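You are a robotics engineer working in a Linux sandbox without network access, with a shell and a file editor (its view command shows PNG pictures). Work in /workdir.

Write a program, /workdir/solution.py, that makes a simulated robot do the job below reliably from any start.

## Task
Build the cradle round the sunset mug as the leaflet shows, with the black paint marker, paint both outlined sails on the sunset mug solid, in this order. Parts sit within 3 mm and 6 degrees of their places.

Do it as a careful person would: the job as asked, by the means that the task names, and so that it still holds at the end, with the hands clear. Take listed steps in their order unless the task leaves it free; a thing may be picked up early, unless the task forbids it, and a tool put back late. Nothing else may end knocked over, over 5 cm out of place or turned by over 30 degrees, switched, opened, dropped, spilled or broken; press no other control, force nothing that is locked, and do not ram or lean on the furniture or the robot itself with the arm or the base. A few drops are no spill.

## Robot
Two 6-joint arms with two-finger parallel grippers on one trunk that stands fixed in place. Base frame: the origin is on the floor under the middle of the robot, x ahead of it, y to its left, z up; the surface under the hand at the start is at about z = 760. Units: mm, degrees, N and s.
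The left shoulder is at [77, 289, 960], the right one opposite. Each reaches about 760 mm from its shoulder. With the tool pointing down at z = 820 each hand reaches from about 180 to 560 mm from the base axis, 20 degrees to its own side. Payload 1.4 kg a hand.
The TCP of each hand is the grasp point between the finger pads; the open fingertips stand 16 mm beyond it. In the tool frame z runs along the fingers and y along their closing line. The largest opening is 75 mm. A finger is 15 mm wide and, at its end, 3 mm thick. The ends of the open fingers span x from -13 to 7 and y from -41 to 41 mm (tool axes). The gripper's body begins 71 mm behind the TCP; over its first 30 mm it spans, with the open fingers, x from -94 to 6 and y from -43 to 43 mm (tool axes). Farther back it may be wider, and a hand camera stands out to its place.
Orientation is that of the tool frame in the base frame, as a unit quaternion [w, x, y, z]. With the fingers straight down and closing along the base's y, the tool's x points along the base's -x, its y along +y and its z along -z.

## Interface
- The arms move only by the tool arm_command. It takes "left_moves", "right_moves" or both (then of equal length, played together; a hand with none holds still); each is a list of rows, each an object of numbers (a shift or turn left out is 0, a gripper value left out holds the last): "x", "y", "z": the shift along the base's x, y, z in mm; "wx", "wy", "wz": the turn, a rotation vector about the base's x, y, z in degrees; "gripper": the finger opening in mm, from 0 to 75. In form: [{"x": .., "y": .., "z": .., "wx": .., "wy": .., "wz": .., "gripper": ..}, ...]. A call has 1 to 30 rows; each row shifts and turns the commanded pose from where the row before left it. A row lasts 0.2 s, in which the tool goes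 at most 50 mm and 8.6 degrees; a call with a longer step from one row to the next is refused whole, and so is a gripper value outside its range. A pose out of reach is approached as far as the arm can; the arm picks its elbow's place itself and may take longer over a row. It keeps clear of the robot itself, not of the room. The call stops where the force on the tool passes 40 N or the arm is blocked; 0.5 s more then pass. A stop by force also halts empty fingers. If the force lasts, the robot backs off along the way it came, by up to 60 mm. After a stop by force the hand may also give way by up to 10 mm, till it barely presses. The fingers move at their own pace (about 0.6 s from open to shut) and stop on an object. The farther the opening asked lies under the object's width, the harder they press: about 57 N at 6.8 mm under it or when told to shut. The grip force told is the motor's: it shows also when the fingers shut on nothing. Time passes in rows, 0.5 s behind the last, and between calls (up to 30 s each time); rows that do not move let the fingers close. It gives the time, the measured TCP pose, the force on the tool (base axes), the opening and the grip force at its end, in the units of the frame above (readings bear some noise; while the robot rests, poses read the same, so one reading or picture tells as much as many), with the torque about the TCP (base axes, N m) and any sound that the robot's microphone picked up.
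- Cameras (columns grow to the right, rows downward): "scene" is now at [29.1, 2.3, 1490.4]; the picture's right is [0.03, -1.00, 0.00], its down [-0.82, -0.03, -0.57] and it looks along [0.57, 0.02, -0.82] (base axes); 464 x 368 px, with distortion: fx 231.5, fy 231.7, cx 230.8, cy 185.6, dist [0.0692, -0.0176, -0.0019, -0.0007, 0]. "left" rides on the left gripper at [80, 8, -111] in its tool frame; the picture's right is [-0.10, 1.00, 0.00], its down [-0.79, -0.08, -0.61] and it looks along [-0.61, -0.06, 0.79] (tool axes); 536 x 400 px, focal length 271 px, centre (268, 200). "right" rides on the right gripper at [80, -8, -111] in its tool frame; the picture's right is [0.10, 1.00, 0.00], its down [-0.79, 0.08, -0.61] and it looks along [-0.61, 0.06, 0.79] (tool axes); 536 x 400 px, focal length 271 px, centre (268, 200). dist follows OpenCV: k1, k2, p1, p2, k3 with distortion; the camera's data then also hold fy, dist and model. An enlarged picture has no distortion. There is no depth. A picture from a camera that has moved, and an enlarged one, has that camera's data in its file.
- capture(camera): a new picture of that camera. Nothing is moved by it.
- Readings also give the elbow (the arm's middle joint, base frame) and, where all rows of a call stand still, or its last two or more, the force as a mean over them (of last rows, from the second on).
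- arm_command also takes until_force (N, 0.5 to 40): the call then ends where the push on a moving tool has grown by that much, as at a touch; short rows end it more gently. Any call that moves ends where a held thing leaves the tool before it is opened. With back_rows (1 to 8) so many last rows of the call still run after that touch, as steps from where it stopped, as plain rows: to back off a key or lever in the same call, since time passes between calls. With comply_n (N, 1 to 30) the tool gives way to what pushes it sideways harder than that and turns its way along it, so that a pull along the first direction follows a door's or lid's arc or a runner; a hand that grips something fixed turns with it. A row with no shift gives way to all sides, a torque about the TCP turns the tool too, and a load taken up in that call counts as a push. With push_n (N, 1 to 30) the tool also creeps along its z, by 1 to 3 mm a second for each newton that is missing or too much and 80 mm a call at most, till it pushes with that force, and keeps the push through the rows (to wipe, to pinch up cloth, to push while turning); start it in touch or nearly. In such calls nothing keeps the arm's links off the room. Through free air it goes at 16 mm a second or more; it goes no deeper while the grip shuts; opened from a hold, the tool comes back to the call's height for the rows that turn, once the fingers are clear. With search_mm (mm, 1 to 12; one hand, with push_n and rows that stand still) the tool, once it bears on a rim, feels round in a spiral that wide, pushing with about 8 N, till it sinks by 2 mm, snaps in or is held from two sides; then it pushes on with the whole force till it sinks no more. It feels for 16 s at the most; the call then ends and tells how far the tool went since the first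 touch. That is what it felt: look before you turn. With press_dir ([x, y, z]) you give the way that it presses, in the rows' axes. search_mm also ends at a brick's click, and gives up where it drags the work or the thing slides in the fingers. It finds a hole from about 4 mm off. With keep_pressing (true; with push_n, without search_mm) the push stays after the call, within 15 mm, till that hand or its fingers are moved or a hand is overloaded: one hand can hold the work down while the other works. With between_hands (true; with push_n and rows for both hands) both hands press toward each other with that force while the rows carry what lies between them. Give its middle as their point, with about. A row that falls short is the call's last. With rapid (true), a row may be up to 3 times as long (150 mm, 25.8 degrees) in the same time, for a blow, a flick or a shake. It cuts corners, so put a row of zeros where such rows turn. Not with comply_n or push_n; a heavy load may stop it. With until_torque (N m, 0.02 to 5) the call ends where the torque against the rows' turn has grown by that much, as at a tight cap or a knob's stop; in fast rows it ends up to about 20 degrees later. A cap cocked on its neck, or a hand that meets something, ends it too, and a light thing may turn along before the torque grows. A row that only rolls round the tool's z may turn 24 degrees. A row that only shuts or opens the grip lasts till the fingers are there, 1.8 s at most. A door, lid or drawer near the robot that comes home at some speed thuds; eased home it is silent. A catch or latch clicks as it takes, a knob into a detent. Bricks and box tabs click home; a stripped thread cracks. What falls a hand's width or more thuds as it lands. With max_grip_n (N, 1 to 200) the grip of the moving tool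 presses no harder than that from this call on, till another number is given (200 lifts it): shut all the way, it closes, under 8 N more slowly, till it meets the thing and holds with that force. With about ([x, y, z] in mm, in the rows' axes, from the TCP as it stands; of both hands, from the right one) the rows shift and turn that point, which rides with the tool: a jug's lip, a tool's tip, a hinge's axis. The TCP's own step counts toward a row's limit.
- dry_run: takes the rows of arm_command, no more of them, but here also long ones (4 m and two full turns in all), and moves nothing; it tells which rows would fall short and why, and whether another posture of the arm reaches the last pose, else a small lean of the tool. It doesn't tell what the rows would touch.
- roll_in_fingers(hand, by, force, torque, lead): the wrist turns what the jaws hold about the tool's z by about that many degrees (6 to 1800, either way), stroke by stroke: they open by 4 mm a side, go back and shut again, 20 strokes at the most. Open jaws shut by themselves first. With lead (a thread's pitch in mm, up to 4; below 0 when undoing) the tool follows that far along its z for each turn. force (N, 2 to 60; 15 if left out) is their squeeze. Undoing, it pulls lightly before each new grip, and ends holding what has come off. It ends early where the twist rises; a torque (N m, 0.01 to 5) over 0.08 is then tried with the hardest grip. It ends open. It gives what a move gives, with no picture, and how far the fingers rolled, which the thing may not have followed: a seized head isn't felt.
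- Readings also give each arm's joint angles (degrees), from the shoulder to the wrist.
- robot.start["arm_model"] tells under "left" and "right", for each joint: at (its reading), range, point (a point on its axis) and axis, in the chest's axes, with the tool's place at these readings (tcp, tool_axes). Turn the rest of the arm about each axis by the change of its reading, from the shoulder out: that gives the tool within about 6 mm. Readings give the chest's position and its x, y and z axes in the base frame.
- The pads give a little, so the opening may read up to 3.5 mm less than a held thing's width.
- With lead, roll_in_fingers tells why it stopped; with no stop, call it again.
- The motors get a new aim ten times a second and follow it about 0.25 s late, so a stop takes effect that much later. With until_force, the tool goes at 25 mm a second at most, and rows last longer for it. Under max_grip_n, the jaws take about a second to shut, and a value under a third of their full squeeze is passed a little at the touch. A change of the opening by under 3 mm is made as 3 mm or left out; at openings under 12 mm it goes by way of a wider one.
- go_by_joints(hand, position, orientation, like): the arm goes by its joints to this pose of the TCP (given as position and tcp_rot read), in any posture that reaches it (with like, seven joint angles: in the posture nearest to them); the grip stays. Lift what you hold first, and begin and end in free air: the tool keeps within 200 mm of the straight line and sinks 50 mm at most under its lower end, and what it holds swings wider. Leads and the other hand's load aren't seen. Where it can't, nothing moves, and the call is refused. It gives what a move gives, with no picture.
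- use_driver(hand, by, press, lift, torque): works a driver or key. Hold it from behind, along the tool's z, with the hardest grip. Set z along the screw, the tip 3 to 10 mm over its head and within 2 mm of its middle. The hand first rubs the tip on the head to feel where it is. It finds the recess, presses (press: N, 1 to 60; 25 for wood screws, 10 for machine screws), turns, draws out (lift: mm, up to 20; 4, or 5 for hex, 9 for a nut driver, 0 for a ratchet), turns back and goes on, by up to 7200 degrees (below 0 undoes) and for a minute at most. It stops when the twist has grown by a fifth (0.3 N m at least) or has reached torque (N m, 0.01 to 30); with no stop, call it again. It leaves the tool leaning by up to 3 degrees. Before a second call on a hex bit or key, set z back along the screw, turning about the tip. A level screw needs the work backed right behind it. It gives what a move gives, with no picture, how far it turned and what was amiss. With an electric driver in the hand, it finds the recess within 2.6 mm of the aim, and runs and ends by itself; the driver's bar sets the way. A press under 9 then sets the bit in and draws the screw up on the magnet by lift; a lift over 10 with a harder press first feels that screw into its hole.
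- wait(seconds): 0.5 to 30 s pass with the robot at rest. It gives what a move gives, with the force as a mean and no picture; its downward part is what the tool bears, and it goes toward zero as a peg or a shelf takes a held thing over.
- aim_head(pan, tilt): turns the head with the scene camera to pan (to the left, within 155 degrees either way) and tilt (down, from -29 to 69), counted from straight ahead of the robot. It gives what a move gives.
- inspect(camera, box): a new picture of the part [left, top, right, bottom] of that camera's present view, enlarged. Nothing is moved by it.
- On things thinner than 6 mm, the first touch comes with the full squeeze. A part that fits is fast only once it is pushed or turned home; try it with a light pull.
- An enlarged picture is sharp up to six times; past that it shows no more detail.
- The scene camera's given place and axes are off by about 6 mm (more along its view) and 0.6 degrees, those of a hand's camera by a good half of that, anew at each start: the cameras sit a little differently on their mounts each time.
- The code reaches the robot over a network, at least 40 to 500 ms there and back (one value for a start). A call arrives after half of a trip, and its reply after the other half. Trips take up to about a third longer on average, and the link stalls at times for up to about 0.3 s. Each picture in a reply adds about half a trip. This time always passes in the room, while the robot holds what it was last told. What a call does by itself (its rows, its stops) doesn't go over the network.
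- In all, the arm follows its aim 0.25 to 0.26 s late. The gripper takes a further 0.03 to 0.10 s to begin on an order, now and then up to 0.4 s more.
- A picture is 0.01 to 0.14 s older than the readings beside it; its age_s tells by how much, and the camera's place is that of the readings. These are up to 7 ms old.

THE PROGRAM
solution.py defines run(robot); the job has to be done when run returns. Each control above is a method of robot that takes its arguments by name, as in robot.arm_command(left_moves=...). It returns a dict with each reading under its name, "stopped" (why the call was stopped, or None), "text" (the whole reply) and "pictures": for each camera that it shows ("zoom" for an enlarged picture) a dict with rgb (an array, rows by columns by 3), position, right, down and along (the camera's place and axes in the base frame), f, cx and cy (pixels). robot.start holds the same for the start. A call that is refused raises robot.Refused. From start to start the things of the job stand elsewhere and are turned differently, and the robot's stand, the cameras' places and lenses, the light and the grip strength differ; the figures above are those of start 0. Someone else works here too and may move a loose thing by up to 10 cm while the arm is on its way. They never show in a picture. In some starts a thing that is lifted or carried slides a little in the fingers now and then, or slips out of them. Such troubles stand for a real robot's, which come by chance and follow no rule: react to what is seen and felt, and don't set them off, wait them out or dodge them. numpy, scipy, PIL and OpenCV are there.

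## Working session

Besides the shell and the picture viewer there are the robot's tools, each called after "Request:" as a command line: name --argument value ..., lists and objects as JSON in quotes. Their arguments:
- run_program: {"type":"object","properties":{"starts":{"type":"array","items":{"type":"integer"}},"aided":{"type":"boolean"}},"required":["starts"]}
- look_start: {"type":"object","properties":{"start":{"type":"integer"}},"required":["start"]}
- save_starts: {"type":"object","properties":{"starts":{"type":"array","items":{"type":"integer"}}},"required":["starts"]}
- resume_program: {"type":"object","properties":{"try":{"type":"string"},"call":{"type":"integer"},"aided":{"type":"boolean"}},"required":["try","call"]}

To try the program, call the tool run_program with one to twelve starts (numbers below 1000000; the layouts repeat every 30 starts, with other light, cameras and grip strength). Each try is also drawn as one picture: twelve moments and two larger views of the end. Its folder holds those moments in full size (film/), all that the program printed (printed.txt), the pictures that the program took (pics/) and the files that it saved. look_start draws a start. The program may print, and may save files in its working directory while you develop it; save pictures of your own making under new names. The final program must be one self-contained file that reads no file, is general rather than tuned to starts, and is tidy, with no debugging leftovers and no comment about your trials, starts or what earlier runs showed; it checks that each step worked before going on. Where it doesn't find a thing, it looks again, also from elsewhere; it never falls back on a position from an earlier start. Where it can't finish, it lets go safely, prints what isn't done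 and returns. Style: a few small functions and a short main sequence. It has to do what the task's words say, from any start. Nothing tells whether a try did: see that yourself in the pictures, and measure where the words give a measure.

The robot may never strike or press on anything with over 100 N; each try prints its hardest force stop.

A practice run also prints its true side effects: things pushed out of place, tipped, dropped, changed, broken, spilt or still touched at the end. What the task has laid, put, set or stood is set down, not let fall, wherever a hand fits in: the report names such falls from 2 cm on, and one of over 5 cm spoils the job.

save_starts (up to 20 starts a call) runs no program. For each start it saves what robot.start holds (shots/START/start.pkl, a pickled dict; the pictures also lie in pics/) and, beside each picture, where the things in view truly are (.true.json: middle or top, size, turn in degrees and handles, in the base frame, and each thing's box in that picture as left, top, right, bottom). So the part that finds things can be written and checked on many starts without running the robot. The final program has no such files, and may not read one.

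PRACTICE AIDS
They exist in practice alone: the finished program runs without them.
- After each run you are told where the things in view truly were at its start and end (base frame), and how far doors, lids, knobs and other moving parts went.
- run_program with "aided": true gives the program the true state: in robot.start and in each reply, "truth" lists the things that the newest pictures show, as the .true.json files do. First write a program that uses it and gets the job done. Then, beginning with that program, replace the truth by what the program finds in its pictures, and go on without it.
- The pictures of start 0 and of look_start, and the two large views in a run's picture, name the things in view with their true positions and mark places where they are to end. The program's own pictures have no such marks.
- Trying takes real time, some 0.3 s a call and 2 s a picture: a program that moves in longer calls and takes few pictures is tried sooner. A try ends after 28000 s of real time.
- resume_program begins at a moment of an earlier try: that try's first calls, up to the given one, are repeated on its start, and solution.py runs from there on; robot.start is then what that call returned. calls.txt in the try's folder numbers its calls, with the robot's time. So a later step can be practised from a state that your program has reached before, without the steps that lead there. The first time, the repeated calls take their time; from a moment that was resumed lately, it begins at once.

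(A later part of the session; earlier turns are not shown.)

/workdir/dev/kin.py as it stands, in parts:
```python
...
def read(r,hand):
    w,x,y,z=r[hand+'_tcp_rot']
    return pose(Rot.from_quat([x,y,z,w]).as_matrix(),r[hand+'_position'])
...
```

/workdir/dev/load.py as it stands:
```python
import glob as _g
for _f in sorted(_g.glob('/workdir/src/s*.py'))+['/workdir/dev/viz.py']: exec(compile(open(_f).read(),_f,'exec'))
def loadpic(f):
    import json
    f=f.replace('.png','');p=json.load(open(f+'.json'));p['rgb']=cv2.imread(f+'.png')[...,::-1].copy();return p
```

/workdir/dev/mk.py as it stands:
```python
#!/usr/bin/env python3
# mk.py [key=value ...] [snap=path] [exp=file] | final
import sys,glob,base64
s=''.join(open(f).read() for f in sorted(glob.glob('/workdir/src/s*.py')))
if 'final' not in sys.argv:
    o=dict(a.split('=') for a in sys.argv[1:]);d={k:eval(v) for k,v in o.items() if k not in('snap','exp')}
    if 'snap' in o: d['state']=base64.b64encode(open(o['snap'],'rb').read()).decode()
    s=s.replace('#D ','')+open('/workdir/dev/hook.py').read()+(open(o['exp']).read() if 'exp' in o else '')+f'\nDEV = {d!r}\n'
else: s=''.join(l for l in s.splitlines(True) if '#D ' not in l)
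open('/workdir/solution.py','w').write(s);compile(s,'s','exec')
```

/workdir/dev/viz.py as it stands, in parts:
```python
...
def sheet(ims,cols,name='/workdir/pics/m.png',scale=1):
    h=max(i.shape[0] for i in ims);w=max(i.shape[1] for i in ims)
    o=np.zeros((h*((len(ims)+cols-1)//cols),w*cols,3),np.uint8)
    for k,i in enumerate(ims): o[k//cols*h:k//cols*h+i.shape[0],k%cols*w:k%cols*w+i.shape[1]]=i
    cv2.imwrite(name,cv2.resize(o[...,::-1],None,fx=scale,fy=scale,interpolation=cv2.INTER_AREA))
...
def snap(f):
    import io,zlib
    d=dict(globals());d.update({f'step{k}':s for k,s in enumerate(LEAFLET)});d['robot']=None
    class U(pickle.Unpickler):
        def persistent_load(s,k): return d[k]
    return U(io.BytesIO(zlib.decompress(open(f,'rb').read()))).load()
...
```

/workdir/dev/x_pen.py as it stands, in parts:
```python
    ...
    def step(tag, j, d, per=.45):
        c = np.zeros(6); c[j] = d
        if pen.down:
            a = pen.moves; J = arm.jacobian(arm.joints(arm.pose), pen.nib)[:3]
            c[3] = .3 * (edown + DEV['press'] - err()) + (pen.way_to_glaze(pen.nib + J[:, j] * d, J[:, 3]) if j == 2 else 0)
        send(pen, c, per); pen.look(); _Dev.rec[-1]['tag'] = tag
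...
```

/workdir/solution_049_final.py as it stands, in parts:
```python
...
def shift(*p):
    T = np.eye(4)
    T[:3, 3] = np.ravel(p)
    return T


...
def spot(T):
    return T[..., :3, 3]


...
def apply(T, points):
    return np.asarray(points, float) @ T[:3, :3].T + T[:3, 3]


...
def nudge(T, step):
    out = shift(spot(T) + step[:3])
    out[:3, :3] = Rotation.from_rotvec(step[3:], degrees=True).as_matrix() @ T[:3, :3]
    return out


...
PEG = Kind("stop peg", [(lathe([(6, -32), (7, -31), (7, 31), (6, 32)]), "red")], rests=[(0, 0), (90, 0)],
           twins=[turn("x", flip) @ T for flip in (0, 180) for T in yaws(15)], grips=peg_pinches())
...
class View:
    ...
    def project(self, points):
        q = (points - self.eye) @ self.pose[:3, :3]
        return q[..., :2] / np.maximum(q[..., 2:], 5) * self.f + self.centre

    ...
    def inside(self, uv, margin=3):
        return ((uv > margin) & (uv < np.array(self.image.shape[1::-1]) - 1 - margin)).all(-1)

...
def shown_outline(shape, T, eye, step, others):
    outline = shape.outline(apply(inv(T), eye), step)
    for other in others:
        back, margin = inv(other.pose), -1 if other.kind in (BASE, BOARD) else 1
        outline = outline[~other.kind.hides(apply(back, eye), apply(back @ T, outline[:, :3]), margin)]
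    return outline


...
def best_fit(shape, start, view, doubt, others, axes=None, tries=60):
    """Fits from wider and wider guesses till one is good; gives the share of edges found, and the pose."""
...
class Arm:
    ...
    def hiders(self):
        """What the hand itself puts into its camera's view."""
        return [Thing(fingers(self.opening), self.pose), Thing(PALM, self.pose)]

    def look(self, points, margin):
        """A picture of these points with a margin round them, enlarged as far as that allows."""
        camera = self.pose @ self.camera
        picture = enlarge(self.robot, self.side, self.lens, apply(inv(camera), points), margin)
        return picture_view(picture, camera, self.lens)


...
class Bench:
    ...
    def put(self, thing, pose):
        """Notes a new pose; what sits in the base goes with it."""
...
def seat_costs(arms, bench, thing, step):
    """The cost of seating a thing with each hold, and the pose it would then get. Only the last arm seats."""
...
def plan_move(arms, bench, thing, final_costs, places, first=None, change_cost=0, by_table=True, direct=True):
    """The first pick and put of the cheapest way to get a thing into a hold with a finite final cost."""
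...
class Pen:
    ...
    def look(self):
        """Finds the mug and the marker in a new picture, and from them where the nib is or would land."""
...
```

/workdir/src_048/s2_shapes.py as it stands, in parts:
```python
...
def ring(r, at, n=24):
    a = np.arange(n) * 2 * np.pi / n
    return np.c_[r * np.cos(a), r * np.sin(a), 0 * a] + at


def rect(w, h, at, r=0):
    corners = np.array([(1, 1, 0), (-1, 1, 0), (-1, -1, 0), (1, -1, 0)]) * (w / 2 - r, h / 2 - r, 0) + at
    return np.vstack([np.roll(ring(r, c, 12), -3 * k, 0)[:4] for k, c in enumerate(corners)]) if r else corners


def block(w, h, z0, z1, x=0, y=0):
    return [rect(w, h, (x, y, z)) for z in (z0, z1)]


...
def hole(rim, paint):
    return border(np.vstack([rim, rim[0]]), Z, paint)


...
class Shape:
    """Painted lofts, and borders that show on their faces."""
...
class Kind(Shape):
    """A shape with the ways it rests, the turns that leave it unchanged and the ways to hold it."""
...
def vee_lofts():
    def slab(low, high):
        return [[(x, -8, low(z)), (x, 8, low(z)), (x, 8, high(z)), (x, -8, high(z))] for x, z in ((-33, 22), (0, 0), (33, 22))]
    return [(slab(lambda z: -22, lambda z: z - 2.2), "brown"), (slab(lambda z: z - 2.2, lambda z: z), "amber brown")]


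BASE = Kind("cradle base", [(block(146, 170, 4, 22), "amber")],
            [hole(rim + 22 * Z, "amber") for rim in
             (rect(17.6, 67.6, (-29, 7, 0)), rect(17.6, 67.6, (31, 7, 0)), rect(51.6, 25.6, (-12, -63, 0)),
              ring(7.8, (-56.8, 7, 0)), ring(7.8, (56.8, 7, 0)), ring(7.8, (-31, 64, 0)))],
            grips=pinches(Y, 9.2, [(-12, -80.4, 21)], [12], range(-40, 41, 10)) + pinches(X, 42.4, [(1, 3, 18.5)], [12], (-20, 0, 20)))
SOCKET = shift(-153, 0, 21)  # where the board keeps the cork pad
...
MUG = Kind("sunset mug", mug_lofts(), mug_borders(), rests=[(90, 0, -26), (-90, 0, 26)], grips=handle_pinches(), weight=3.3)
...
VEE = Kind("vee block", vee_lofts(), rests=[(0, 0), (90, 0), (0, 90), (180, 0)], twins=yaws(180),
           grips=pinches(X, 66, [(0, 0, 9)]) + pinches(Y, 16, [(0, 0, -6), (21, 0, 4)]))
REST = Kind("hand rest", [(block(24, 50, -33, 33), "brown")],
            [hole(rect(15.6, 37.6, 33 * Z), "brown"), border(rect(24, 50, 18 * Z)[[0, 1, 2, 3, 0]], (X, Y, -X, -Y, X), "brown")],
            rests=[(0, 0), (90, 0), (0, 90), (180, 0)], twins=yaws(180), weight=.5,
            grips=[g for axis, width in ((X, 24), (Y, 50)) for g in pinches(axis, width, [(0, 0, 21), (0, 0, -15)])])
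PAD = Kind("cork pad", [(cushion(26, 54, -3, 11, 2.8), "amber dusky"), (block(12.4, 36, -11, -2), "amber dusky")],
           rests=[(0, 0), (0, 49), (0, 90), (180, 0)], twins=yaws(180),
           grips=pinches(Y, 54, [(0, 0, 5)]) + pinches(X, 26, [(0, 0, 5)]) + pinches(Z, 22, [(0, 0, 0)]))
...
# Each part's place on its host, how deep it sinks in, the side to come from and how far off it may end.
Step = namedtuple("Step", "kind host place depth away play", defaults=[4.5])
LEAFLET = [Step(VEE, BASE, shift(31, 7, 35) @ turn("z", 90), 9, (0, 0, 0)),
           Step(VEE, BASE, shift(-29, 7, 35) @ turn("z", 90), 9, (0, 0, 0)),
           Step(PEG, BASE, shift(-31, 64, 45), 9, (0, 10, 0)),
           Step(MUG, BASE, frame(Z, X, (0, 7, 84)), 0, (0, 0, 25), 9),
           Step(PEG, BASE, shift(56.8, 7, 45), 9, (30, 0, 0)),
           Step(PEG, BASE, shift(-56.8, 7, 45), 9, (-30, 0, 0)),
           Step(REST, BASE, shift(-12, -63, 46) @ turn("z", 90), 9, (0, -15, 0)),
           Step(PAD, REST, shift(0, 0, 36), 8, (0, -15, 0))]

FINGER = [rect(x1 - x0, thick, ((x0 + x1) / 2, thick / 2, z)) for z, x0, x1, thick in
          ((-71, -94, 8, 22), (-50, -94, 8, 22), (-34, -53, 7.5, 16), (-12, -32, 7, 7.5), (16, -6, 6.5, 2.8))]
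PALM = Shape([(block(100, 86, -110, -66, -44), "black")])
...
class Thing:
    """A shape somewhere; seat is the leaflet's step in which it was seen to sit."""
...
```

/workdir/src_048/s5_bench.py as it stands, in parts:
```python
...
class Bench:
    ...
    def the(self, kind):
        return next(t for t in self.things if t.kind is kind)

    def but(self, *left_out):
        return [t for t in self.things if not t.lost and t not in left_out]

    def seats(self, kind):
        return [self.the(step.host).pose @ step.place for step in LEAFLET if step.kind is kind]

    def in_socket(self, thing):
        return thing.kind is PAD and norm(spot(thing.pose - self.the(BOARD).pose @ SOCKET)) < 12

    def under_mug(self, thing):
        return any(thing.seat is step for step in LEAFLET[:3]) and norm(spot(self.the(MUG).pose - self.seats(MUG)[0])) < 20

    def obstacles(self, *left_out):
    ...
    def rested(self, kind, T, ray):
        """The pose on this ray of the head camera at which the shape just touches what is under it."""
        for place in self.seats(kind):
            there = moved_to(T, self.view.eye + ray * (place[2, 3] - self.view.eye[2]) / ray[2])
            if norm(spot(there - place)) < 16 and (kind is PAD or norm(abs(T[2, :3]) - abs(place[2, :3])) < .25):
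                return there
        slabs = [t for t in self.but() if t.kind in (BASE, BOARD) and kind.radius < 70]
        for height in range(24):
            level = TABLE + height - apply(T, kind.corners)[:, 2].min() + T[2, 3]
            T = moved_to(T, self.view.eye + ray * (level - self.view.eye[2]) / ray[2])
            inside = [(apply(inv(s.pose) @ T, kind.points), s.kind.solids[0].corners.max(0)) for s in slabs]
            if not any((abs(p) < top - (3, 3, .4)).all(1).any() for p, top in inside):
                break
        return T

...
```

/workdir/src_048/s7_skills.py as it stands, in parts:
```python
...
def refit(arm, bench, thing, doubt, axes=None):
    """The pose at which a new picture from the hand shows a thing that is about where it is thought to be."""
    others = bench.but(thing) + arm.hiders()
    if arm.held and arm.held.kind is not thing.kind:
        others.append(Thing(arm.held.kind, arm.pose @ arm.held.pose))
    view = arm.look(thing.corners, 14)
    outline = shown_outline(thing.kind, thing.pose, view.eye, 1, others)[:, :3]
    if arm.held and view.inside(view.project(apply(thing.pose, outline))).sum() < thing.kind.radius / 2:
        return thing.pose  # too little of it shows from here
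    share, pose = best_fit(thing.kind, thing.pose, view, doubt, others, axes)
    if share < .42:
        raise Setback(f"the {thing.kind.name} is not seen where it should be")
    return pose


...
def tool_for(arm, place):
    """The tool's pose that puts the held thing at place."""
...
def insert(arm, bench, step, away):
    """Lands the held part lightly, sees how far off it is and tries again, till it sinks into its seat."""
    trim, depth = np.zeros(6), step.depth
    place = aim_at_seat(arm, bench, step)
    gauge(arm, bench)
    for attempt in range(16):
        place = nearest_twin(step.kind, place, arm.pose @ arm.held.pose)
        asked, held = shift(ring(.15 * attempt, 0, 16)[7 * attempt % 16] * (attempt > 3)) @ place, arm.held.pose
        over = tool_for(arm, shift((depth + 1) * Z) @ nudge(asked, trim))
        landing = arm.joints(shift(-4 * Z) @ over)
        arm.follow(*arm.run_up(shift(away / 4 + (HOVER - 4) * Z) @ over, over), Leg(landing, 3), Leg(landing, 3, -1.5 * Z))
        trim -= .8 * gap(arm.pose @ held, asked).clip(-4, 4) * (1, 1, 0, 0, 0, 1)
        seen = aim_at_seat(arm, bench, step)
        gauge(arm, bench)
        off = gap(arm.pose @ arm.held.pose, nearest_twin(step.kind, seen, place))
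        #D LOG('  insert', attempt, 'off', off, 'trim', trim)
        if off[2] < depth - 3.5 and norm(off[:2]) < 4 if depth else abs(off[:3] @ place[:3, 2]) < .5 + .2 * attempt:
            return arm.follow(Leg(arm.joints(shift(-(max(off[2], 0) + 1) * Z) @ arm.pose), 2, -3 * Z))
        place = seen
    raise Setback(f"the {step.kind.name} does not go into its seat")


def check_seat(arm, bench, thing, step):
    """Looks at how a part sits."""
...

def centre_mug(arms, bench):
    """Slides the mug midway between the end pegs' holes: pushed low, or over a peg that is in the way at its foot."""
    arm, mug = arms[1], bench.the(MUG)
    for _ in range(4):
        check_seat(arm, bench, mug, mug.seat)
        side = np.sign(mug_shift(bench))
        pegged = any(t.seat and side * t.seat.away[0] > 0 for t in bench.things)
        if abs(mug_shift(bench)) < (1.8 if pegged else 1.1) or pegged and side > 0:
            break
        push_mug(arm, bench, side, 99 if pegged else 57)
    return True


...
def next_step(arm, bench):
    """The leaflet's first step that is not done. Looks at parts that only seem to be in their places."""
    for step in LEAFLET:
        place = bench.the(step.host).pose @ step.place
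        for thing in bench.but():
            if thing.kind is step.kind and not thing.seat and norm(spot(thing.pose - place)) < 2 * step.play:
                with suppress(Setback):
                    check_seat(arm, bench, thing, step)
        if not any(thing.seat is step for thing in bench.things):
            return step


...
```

View /workdir/pics/m.png

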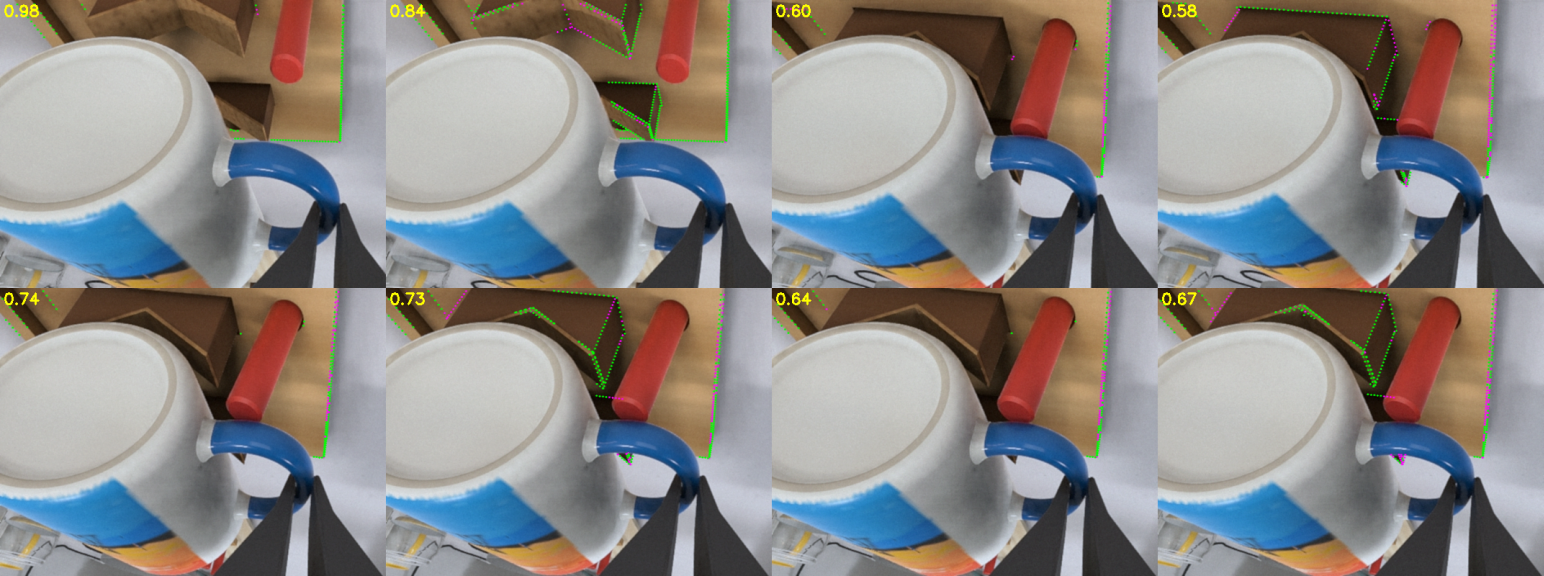

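```bash
cd /workdir/dev; cat ed.py; cat > e50.py <<'E'
import re
def rep(f,a,b):
    p='/workdir/src/'+f;s=open(p).read();assert s.count(a)==1,(f,a,s.count(a));open(p,'w').write(s.replace(a,b))
rep('s2_shapes.py','''Step = namedtuple("Step", "kind host place depth away play", defaults=[4.5])
''','''
class Step:
    """A part's place on its host, how deep it sinks there, the side it comes from, and how far off it may seem."""

    def __init__(self, kind, host, place, depth, away, play=4.5):
        self.kind, self.host, self.place, self.depth, self.away, self.play = kind, host, place, depth, away, play


''')
rep('s2_shapes.py','''           Step(PAD, REST, shift(0, 0, 36), 8, (0, -15, 0))]
''','''           Step(PAD, REST, shift(0, 0, 36), 8, (0, -15, 0))]
UNDER_MUG, (HANDLE_PEG, MUG_ON_VEES, FIRST_END_PEG) = LEAFLET[:3], LEAFLET[2:5]
BASE_WITH_VEES = Shape(BASE_SLAB + [(apply(step.place, loft), paint) for step in LEAFLET[:2] for loft, paint in vee_lofts()], BASE_HOLES)
''')
rep('s2_shapes.py','''BASE = Kind("cradle base", [(block(146, 170, 4, 22), "amber")],
            [hole(rim + 22 * Z, "amber") for rim in
             (rect(17.6, 67.6, (-29, 7, 0)), rect(17.6, 67.6, (31, 7, 0)), rect(51.6, 25.6, (-12, -63, 0)),
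              ring(7.8, (-56.8, 7, 0)), ring(7.8, (56.8, 7, 0)), ring(7.8, (-31, 64, 0)))],
''','''BASE_SLAB = [(block(146, 170, 4, 22), "amber")]
BASE_HOLES = [hole(rim + 22 * Z, "amber") for rim in
              (rect(17.6, 67.6, (-29, 7, 0)), rect(17.6, 67.6, (31, 7, 0)), rect(51.6, 25.6, (-12, -63, 0)),
               ring(7.8, (-56.8, 7, 0)), ring(7.8, (56.8, 7, 0)), ring(7.8, (-31, 64, 0)))]
BASE = Kind("cradle base", BASE_SLAB, BASE_HOLES,
''')
rep('s5_bench.py','''    def under_mug(self, thing):
        return any(thing.seat is step for step in LEAFLET[:3]) and norm(spot(self.the(MUG).pose - self.seats(MUG)[0])) < 20
''','''    def near_seat(self, thing, step):
        return thing.kind is step.kind and norm(spot(thing.pose - self.the(step.host).pose @ step.place)) < 2 * step.play

    def mug_in_cradle(self):
        return self.near_seat(self.the(MUG), MUG_ON_VEES)

    def under_mug(self, thing):
        return self.mug_in_cradle() and any(self.near_seat(thing, step) for step in UNDER_MUG)
''')
rep('s5_bench.py','''    def in_socket(self, thing):''','''    def seated(self, step):
        return next((t for t in self.things if t.seat is step), None)

    def in_socket(self, thing):''')
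rep('s5_bench.py','(kind is PAD or norm(abs(T[2, :3])','(kind in (PAD, MUG) or norm(abs(T[2, :3])')
rep('s7_skills.py','''    others = bench.but(thing) + arm.hiders()
    if arm.held and arm.held.kind is not thing.kind:
        others.append(Thing(arm.held.kind, arm.pose @ arm.held.pose))
    view = arm.look(thing.corners, 14)
    outline = shown_outline(thing.kind, thing.pose, view.eye, 1, others)[:, :3]
    if arm.held and view.inside(view.project(apply(thing.pose, outline))).sum() < thing.kind.radius / 2:
        return thing.pose  # too little of it shows from here
    share, pose = best_fit(thing.kind, thing.pose, view, doubt, others, axes)
''','''    shape, others = thing.kind, bench.but(thing) + arm.hiders()
    if arm.held and arm.held.kind is not thing.kind:
        others.append(Thing(arm.held.kind, arm.pose @ arm.held.pose))
        if arm.held.kind is MUG:  # it hides too much of the base
            shape, others = BASE_WITH_VEES, [t for t in others if t.kind is not VEE]
    view = arm.look(thing.corners, 14)
    outline = shown_outline(shape, thing.pose, view.eye, 1, others)[:, :3]
    if arm.held and view.inside(view.project(apply(thing.pose, outline))).sum() < shape.radius / 2:
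        return thing.pose  # too little of it shows from here
    share, pose = best_fit(shape, thing.pose, view, doubt, others, axes)
''')
rep('s7_skills.py','''        place = bench.the(step.host).pose @ step.place
        for thing in bench.but():
            if thing.kind is step.kind and not thing.seat and norm(spot(thing.pose - place)) < 2 * step.play:
                with suppress(Setback):
                    check_seat(arm, bench, thing, step)
        if not any(thing.seat is step for thing in bench.things):
''','''        for thing in bench.but():
            if not thing.seat and bench.near_seat(thing, step):
                with suppress(Setback):
                    check_seat(arm, bench, thing, step)
        if not bench.seated(step):
''')
rep('s7_skills.py','''        centre_mug(arms, bench)

    def plan_for(thing, **options):
        return plan_move(arms, bench, thing, *seat_costs(arms, bench, thing, step), **options)
''','''        centre_mug(arms, bench)
    if step in (MUG_ON_VEES, FIRST_END_PEG) and bench.mug_in_cradle():  # its handle may have dragged the peg aslant
        check_seat(arms[1], bench, bench.seated(HANDLE_PEG), HANDLE_PEG)
    covered = step in UNDER_MUG and bench.mug_in_cradle()
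    if covered:  # the mug has to go back to the table first
        step, bench.the(MUG).seat = MUG_ON_VEES, None

    def plan_for(thing, **options):
        return plan_move(arms, bench, thing, *seat_costs(arms, bench, thing, step), direct=not covered, **options)
''')
rep('s7_skills.py','''        over = tool_for(arm, shift((depth + 1) * Z) @ nudge(asked, trim))
''','''        feint = step is MUG_ON_VEES and not attempt  # stops short, so that a handle that is off does not tip its peg
        over = tool_for(arm, shift((depth + 1 + 8 * feint) * Z) @ nudge(asked, trim))
''')
rep('s7_skills.py','''        if off[2] < depth - 3.5 and norm(off[:2]) < 4 if depth else abs(off[:3] @ place[:3, 2]) < .5 + .2 * attempt:
''','''        home = off[2] < depth - 3.5 and norm(off[:2]) < 4 if depth else abs(off[:3] @ place[:3, 2]) < .5 + .2 * attempt
        if home and not feint:
''')
E
python e50.py && python mk.py setbacks=12 until=1100 && sed -n 203,218p ../src/s2_shapes.py; grep -n "mugoff" hook.py | head -2; cat ../src/s9_main.py | sed -n 28,42p
```

```text
import glob
def rep(old,new,n=1):
    fs=[f for f in glob.glob('/workdir/src/s*.py')+['/workdir/dev/hook.py'] if old in open(f).read()]
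    c=sum(open(f).read().count(old) for f in fs)
    if c!=n: print('!!! count',c,repr(old[:70]));return
    for f in fs:
        s=open(f).read();open(f,'w').write(s.replace(old,new))
def func(name,new):
    "replace a top-level def/class or a method (name 'Class.m') by new text"
    import ast
    for f in glob.glob('/workdir/src/s*.py'):
        s=open(f).read();body=ast.parse(s).body;n=None
        for part in name.split('.'):
            n=next((x for x in body if getattr(x,'name',0)==part),None)
            if not n: break
            body=n.body
        if n:
            L=s.split('\n');L[n.lineno-1:n.end_lineno+(0 if new else 2-name.count('.'))]=new.strip('\n').split('\n') if new else [];open(f,'w').write('\n'.join(L));return
    print('!!! no',name)
           grips=pinches(Y, 54, [(0, 0, 5)]) + pinches(X, 26, [(0, 0, 5)]) + pinches(Z, 22, [(0, 0, 0)]))
MARKER = Kind("black paint marker",
              [(lathe([(5.2, -64.5), (6.25, -63.5), (6.25, 31.5)], 16), "black"),
               (lathe([(4.9, 30), (4.9, 43.2), (4.1, 43.5), (4.1, 48.9), (2.7, 49.2), (2.3, 59.7)], 16), "white"),
               (lathe([(1.6, 58.7), (1.55, 61.4), (1.1, 63.8), (.45, 65)], 16), "black")],
              rests=[(0, 90)], twins=yaws(180), grips=pinches(Y, 12, [(0, 0, 8)], [11], range(0, 360, 5)))

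# Each part's place on its host, how deep it sinks in, the side to come from and how far off it may end.

class Step:
    """A part's place on its host, how deep it sinks there, the side it comes from, and how far off it may seem."""

    def __init__(self, kind, host, place, depth, away, play=4.5):
        self.kind, self.host, self.place, self.depth, self.away, self.play = kind, host, place, depth, away, play


98:    return _aim0(arm, bench, step) @ shift(0, 0, DEV.get('mugoff', 0) * (1 if int(arm.robot.start['left_position'][0]) % 2 else -1) * bool(arm.held and step.kind is MUG))
    for arm in arms:
        if not arm.zero.any():
            examine(arm, bench, in_sight(bench, BASE)[0])
            park(arm, bench)
    return True


def ready_marker(arms, bench):
    """Lays the marker out of the base's way, turned so that it can be taken nib first later."""
    if norm(spot(in_sight(bench, MARKER)[0].pose)[:2] - MARKER_PLACE) < 80:
        return True
    take_marker(arms, bench, False)


def run(robot):
```

```bash
cd /workdir/dev; PYTHONPATH=. python -c "
from ed import *
rep('''# Each part's place on its host, how deep it sinks in, the side to come from and how far off it may end.
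''','')"; ls ../runs/050_start131/snap????.pkl; cat > t74.py <<'E'
exec(open('load.py').read())
import glob,io,zlib
f=sorted(glob.glob('/workdir/runs/050_start131/snap????.pkl'))[-1]
arms,b,c,_=snap(f)
base=b.the(BASE);b.put(base,shift(7,0,0)@base.pose)
peg=min((t for t in b.things if t.kind is PEG),key=lambda t:t.pose[1,3])
peg.pose,peg.seat,peg.lost=base.pose@HANDLE_PEG.place,HANDLE_PEG,False
b.the(MUG).pose=base.pose@MUG_ON_VEES.place
for t in b.things: print(t.kind.name,spot(t.pose),t.lost,bool(t.seat))
for a in arms: print(spot(a.reading),spot(a.aim)); a.unsure=np.diag(np.square([5, 5, 5, .6, .6, .6, .1, .2, .2, .15, .15, .15]))
d={k:v for k,v in globals().items() if isinstance(v,(Shape,type)) and not k.startswith('_') and (isinstance(v,Shape) or v.__module__==Shape.__module__)}
d.update({f'step{k}':s for k,s in enumerate(LEAFLET)});ids={id(v):k for k,v in d.items()}
R=object();ids[id(R)]='robot';b.robot=R
for a in arms: a.robot=R
class P(pickle.Pickler):
    def persistent_id(s,o): return ids.get(id(o))
o=io.BytesIO();P(o).dump((arms,b,278,None));open('snap131.pkl','wb').write(zlib.compress(o.getvalue()))
E
python t74.py && python mk.py setbacks=8 until=1150 snap=snap131.pkl; sed -n 277,281p ../runs/049_start131/calls.txt
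```

```text
../runs/050_start131/snap0003.pkl
../runs/050_start131/snap0041.pkl
../runs/050_start131/snap0062.pkl
../runs/050_start131/snap0083.pkl
../runs/050_start131/snap0105.pkl
../runs/050_start131/snap0130.pkl
../runs/050_start131/snap0158.pkl
../runs/050_start131/snap0199.pkl
../runs/050_start131/snap0227.pkl
../runs/050_start131/snap0264.pkl
cradle base [ 407.16 -278.19  760.  ] False False
ware board [449.63 104.36 760.  ] False False
sunset mug [ 400.17 -278.52  844.  ] False False
stop peg [454.31   7.67 802.  ] False False
stop peg [ 344.71 -312.19  805.  ] False True
stop peg [451.53  50.42 802.  ] False False
vee block [ 401.11 -306.6   793.62] False True
vee block [ 398.56 -248.31  793.82] False True
hand rest [441.48 201.13 803.  ] False False
cork pad [403.13 326.17 771.  ] False False
black paint marker [ 335.02 -474.4   766.25] False False
[205.9 566.4 992.4] [203.9 567.8 999.3]
[ 196.6 -554.6  996.1] [ 198.  -555.5  996.7]
277 594.5 s inspect
278 604.0 s arm_command
279 605.0 s arm_command
280 605.1 s capture
281 605.3 s inspect
```

Request:
resume_program --try "049_start131" --call 279

```text
start 131: the program ran to its end; ended at 1154 s after 266 calls; force stops 0; side effects: none; picture: runs/051_start131/film.png
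truly, at the start (base frame, mm): vee block middle [421.0, 133.0, 792.0], turned -86.0 degrees; vee block middle [473.0, 136.0, 792.0], turned -86.0 degrees; stop peg middle [452.0, 57.0, 802.0], turned -86.0 degrees; stop peg middle [454.0, 13.0, 802.0], turned -86.0 degrees; stop peg middle [457.0, -31.0, 802.0], turned -86.0 degrees; hand rest middle [442.0, 211.0, 803.0], turned -86.0 degrees; cork pad middle [403.0, 340.0, 771.0], turned 163.0 degrees; sunset mug middle [590.0, -115.0, 792.0], turned -83.0 degrees; black paint marker middle [450.0, -216.0, 766.0], turned 157.0 degrees; small ware board middle [448.0, 117.0, 770.0], turned -86.0 degrees; wheel head middle [615.0, 200.0, 816.0], turned to -0.0 degrees (shut 0.0, open 360.0); banding wheel middle [615.0, 200.0, 780.0], turned -90.0 degrees; cradle base middle [575.0, -305.0, 771.0], turned -90.0 degrees
truly, at the end (base frame, mm): vee block middle [397.0, -248.0, 795.0], turned -178.0 degrees; vee block middle [399.0, -309.0, 795.0], turned 2.0 degrees; stop peg middle [399.0, -336.0, 805.0], turned -97.0 degrees; stop peg middle [395.0, -223.0, 805.0], turned 76.0 degrees; stop peg middle [342.0, -313.0, 805.0], turned -119.0 degrees; hand rest middle [468.0, -289.0, 806.0], turned 2.0 degrees; cork pad middle [403.0, 340.0, 771.0], turned 163.0 degrees; sunset mug middle [377.0, -280.0, 844.0], turned 2.0 degrees; black paint marker middle [329.0, -476.0, 766.0], turned -31.0 degrees; small ware board middle [448.0, 117.0, 770.0], turned -87.0 degrees; hair dryer middle [553.0, 455.0, 789.0], turned -152.0 degrees; hair dryer switch middle [598.0, 446.0, 805.0], slid to -0.0 (shut 0.0, open 16.0); wheel head middle [615.0, 200.0, 816.0], turned to -0.0 degrees (shut 0.0, open 360.0); banding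 wheel middle [615.0, 200.0, 780.0], turned -90.0 degrees; test tile middle [480.0, -640.0, 763.0], turned -82.0 degrees; cradle base middle [405.0, -279.0, 771.0], turned 2.0 degrees
truly, parts that move: wheel head turns from 0 (shut) to 360 (open) degrees: -0 at the start, -0 to -0 on the way, -0 at the end; hair dryer switch slides from 0 (shut) to 16 (open) mm: -0 at the start, -0 to -0 on the way, -0 at the end
Trying again: the stop peg does not sit right
ABORT time
clock 1153.6 calls 544
```

```bash
cd /workdir; awk '$1<440' runs/051_start131/log.txt | grep -v -E " miss |survey" | cut -c1-150
```

```text
289 617s refit base 0.89 461 [0.7 -0.8 -0.2 0.1 -0.3 0. ]
290 617s refit mug 0.76 937 [-0.6 7.2 1.4 0.9 -14.7 0. ]
290 617s sits [-0.6 7.2 1.4 0.9 -14.7 0. ]
290 617s SETBACK the sunset mug does not sit right
292 622s refit base 0.78 448 [0.1 0.4 0.2 0.5 0.1 -0.2]
293 622s refit peg 0.94 169 [3.8 -2.2 1.8 2.9 10.9 0.2]
293 622s sits [3.8 -2.2 1.8 2.9 10.9 0.2]
293 622s SETBACK the stop peg does not sit right
304 636s refit base 0.75 347 [8.6 2.1 -3.9 0.6 -1.2 1. ]
305 636s refit peg 0.78 151 [-3.2 -0.2 0.3 2.8 4.7 -0. ]
305 636s sits [-3.2 -0.2 0.3 2.8 4.7 -0. ]
305 636s SETBACK the stop peg does not sit right
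307 644s examined mug [0.7 -1. -1.4 0.1 -0.3 -0.2] off [-0.9 2.5 2.5] zero [-0.2 0.7 -0.5 -0.8 0.5 0.9]
307 644s PICK mug right cost 6.71 w 9 gc 0.01 final False [402.1 -270.4 844. ] tilt 9.37 at [75. 10. 1.] q [1. 13. 124. 49. -7. 92.] put [310. 0. 800.
311 657s refit mug 0.78 420 [-2.1 2.7 -2.1 -1. 0.7 -0. ]
314 670s grasped 9.40 [0.7 -0.5 -0.5 0.3 0.7 0.1]
316 673s refit mug 0.81 398 [0.6 -1.3 7.8 0.6 -4.2 -2.3]
320 684s refit mug 0.89 413 [0.1 4.1 -9.1 -7. -0.2 0.1]
335 709s refit base 0.91 461 [-7.8 1. 4.2 0.4 0.5 0.5]
336 709s refit peg 0.90 199 [-0.6 0. 1.1 -0.7 0.6 -0.6]
336 709s sits [-0.6 0. 1.1 -0.7 0.6 0.4]
338 715s examined mug [-0. 0. 0. -0.5 0.4 -0.9] off [-5.4 -9.6 2.2] zero [-0.2 1. -0.7 -1.4 0.3 1.1]
338 715s PICK mug right cost 2.85 w 9 gc 0.16 final True [309.2 -6. 801. ] tilt 15.45 at [76. 10. -3.] q [32. 45. 94. 51. 12. 34.] put [398.1 -280.7 8
342 725s refit mug 0.86 428 [-6.1 -2.6 -2.9 -0.1 -0.9 -0.5]
346 734s grasped 9.80 [-0.6 0.8 0.9 0. 0.1 0.2]
348 736s refit mug 0.87 424 [1.2 -1.6 9. 4.9 10.5 0.5]
351 745s refit base 0.79 396 [0.3 0. 0.9 -0.4 0.1 0.2]
352 745s refit mug 0.83 417 [-0.6 0.5 -8. 1.8 5.9 0.2]
354 754s refit base 0.89 372 [0.2 -0.5 0.3 -1.2 -0.3 0. ]
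355 754s refit mug 0.79 439 [-0.1 0. -0.1 -0. 0.2 -0. ]
355 754s insert 0 off [-2.2 0.7 1.9 0.5 1.3 -0.4] trim [1.7 -0.6 0. 0. 0. 0.3]
357 760s refit base 0.81 448 [0.2 0.4 -0.5 -0.6 -0. 0.2]
358 760s refit mug 0.79 435 [-0. -0.1 0.4 -0.2 -0.3 -0.1]
358 760s insert 1 off [1.6 -0.4 1.5 0.1 -0. -0. ] trim [0.2 -0.9 0. 0. 0. 0.1]
365 779s refit base 0.86 442 [-0.2 -0.3 -0.4 0.3 0.2 0.1]
366 779s refit mug 0.80 923 [0.7 -1.7 1.2 0.2 0.6 0. ]
366 779s sits [0.7 -1.7 1.2 0.2 0.6 0. ]
366 779s SEATED mug
378 799s refit base 0.89 373 [-0.1 0.5 0.2 0.3 0.3 0.1]
379 799s refit mug 0.82 636 [0.7 -1.4 1. 0.5 0.5 0. ]
379 799s sits [0.7 -1.4 1. 0.5 0.5 0. ]
386 818s refit base 0.86 79 [-2.7 0.8 -1.6 0.1 0.1 -0. ]
387 818s refit mug 0.80 333 [0.1 0.2 -0.3 0.3 -0.2 -0.2]
387 818s push 1.17 -1.19 [-0.3 0.7 -0.7 0.5 1.1 -0. ]
389 821s refit base 0.87 79 [0. -0. -0.1 0.2 0. 0. ]
390 821s refit mug 0.79 335 [0.1 0.2 -0. -0.1 0. 0. ]
390 821s push 1.32 -0.97 [-0.4 1.1 -0.6 0.3 0.8 -0. ]
392 823s refit base 0.87 79 [-0.1 0.1 -0. 0.1 0.1 -0. ]
393 823s refit mug 0.78 333 [-0. 0.1 -0.1 -0. 0. 0. ]
393 823s push 1.47 -0.87 [-0.4 1.2 -0.7 0.3 0.7 -0. ]
395 825s refit base 0.89 81 [-0.3 0.1 0.2 0.1 0.1 0. ]
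396 825s refit mug 0.79 332 [-0.1 0.8 -0.1 0.1 -0.2 0. ]
396 825s push 1.62 -0.03 [-0.4 2.2 -0.5 0.5 0.5 -0.1]
401 841s refit base 0.85 396 [2.7 -0.7 1.9 0.8 0.2 0.2]
402 841s refit mug 0.82 634 [0.6 0.4 0.9 0.6 0.3 -0. ]
402 841s sits [0.6 0.4 0.9 0.6 0.3 -0. ]
404 848s refit base 0.82 334 [1.4 1. -0. 0.9 -0.8 0.1]
405 848s refit peg 0.93 121 [-1.7 0.3 0.9 0.1 1.4 0.6]
405 848s sits [-1.7 0.3 0.9 0.1 1.4 -0.4]
407 856s examined peg [0. -0. 0. 0. -0. -2.7] off [-7.5 -7. 4.8] zero [-0.4 0.8 -0.7 -0.8 0.4 1.1]
407 856s PICK peg right cost 8.77 w 14 gc 0.90 final True [454.2 7.8 802. ] tilt 10.02 at [2. -3. 28.] q [30. 57. 58. 65. 9. 99.] put [396. -224. 805.
410 862s refit peg 0.89 218 [-2.1 0.4 1. 0.2 0.2 0.1]
412 867s grasped 12.60 [-0.1 -0.7 1.8 -0.1 0.3 -0. ]
414 870s refit peg 0.93 139 [0.5 -0.4 0. -0.3 -0.5 -0. ]
418 884s refit base 0.98 128 [-0.6 0.8 0.2 -0.3 0.1 0.1]
419 884s refit peg 1.00 141 [0. 0.6 -1.5 -0.4 -0.2 -0. ]
421 888s refit base 0.89 104 [-0.5 -0.2 -0.4 -0.2 0.1 -0. ]
421 888s insert 0 off [1.1 2.6 8. 0.8 -0.8 -0.3] trim [-0.6 -2. 0. 0. 0. 0.3]
423 893s refit base 0.90 105 [-0. -0.5 0.1 -0.1 0.1 0. ]
423 893s insert 1 off [-0.7 -0. 4.6 0.5 -0.3 -0.1] trim [-0. -1.6 0. 0. 0. 0.4]
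431 911s refit base 0.73 318 [0.2 0.5 -0.8 -0.2 -0. 0.1]
432 911s refit peg 0.98 197 [-0.6 1.2 0.5 0.1 0.2 -0.2]
432 911s sits [-0.6 1.2 0.5 0.1 0.2 -0.2]
432 911s SEATED peg
```

```bash
cd /workdir/dev; python - <<'E'
exec(open('load.py').read())
import glob
ims=[cv2.imread(glob.glob(f'/workdir/runs/051_start131/v{n:04d}_*')[0])[...,::-1] for n in (292,304,305,404,405,354)]
sheet(ims,3)
E
```

```text
(no output)
```

View /workdir/pics/m.png

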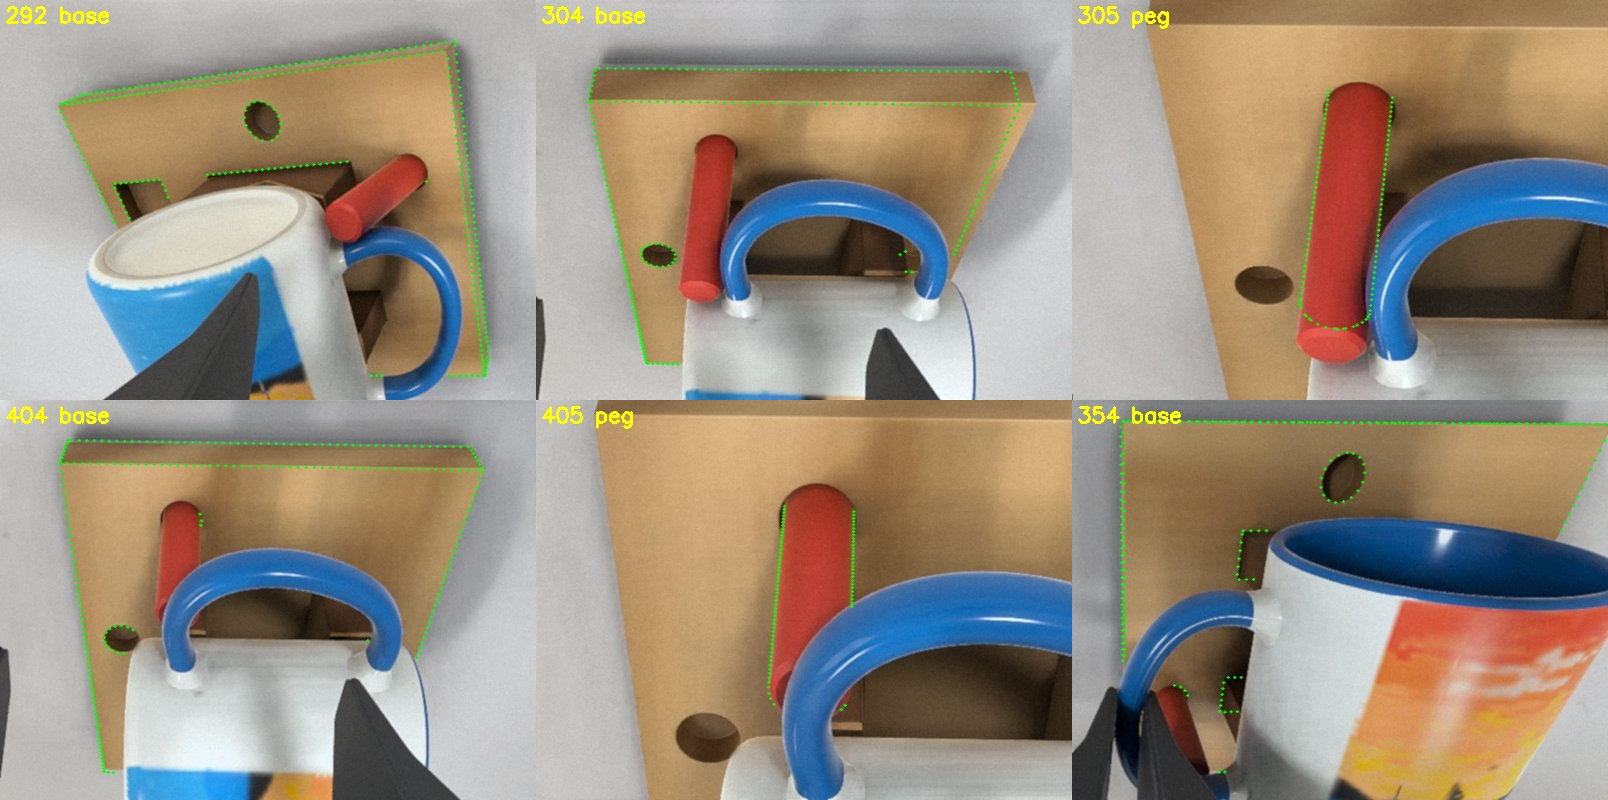

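```bash
cd /workdir/dev; PYTHONPATH=. python -c "
from ed import *
rep('8 * feint','13 * feint')"; python mk.py setbacks=12 until=4800; cp -r ../src ../src_052
```

```text
(no output)
```

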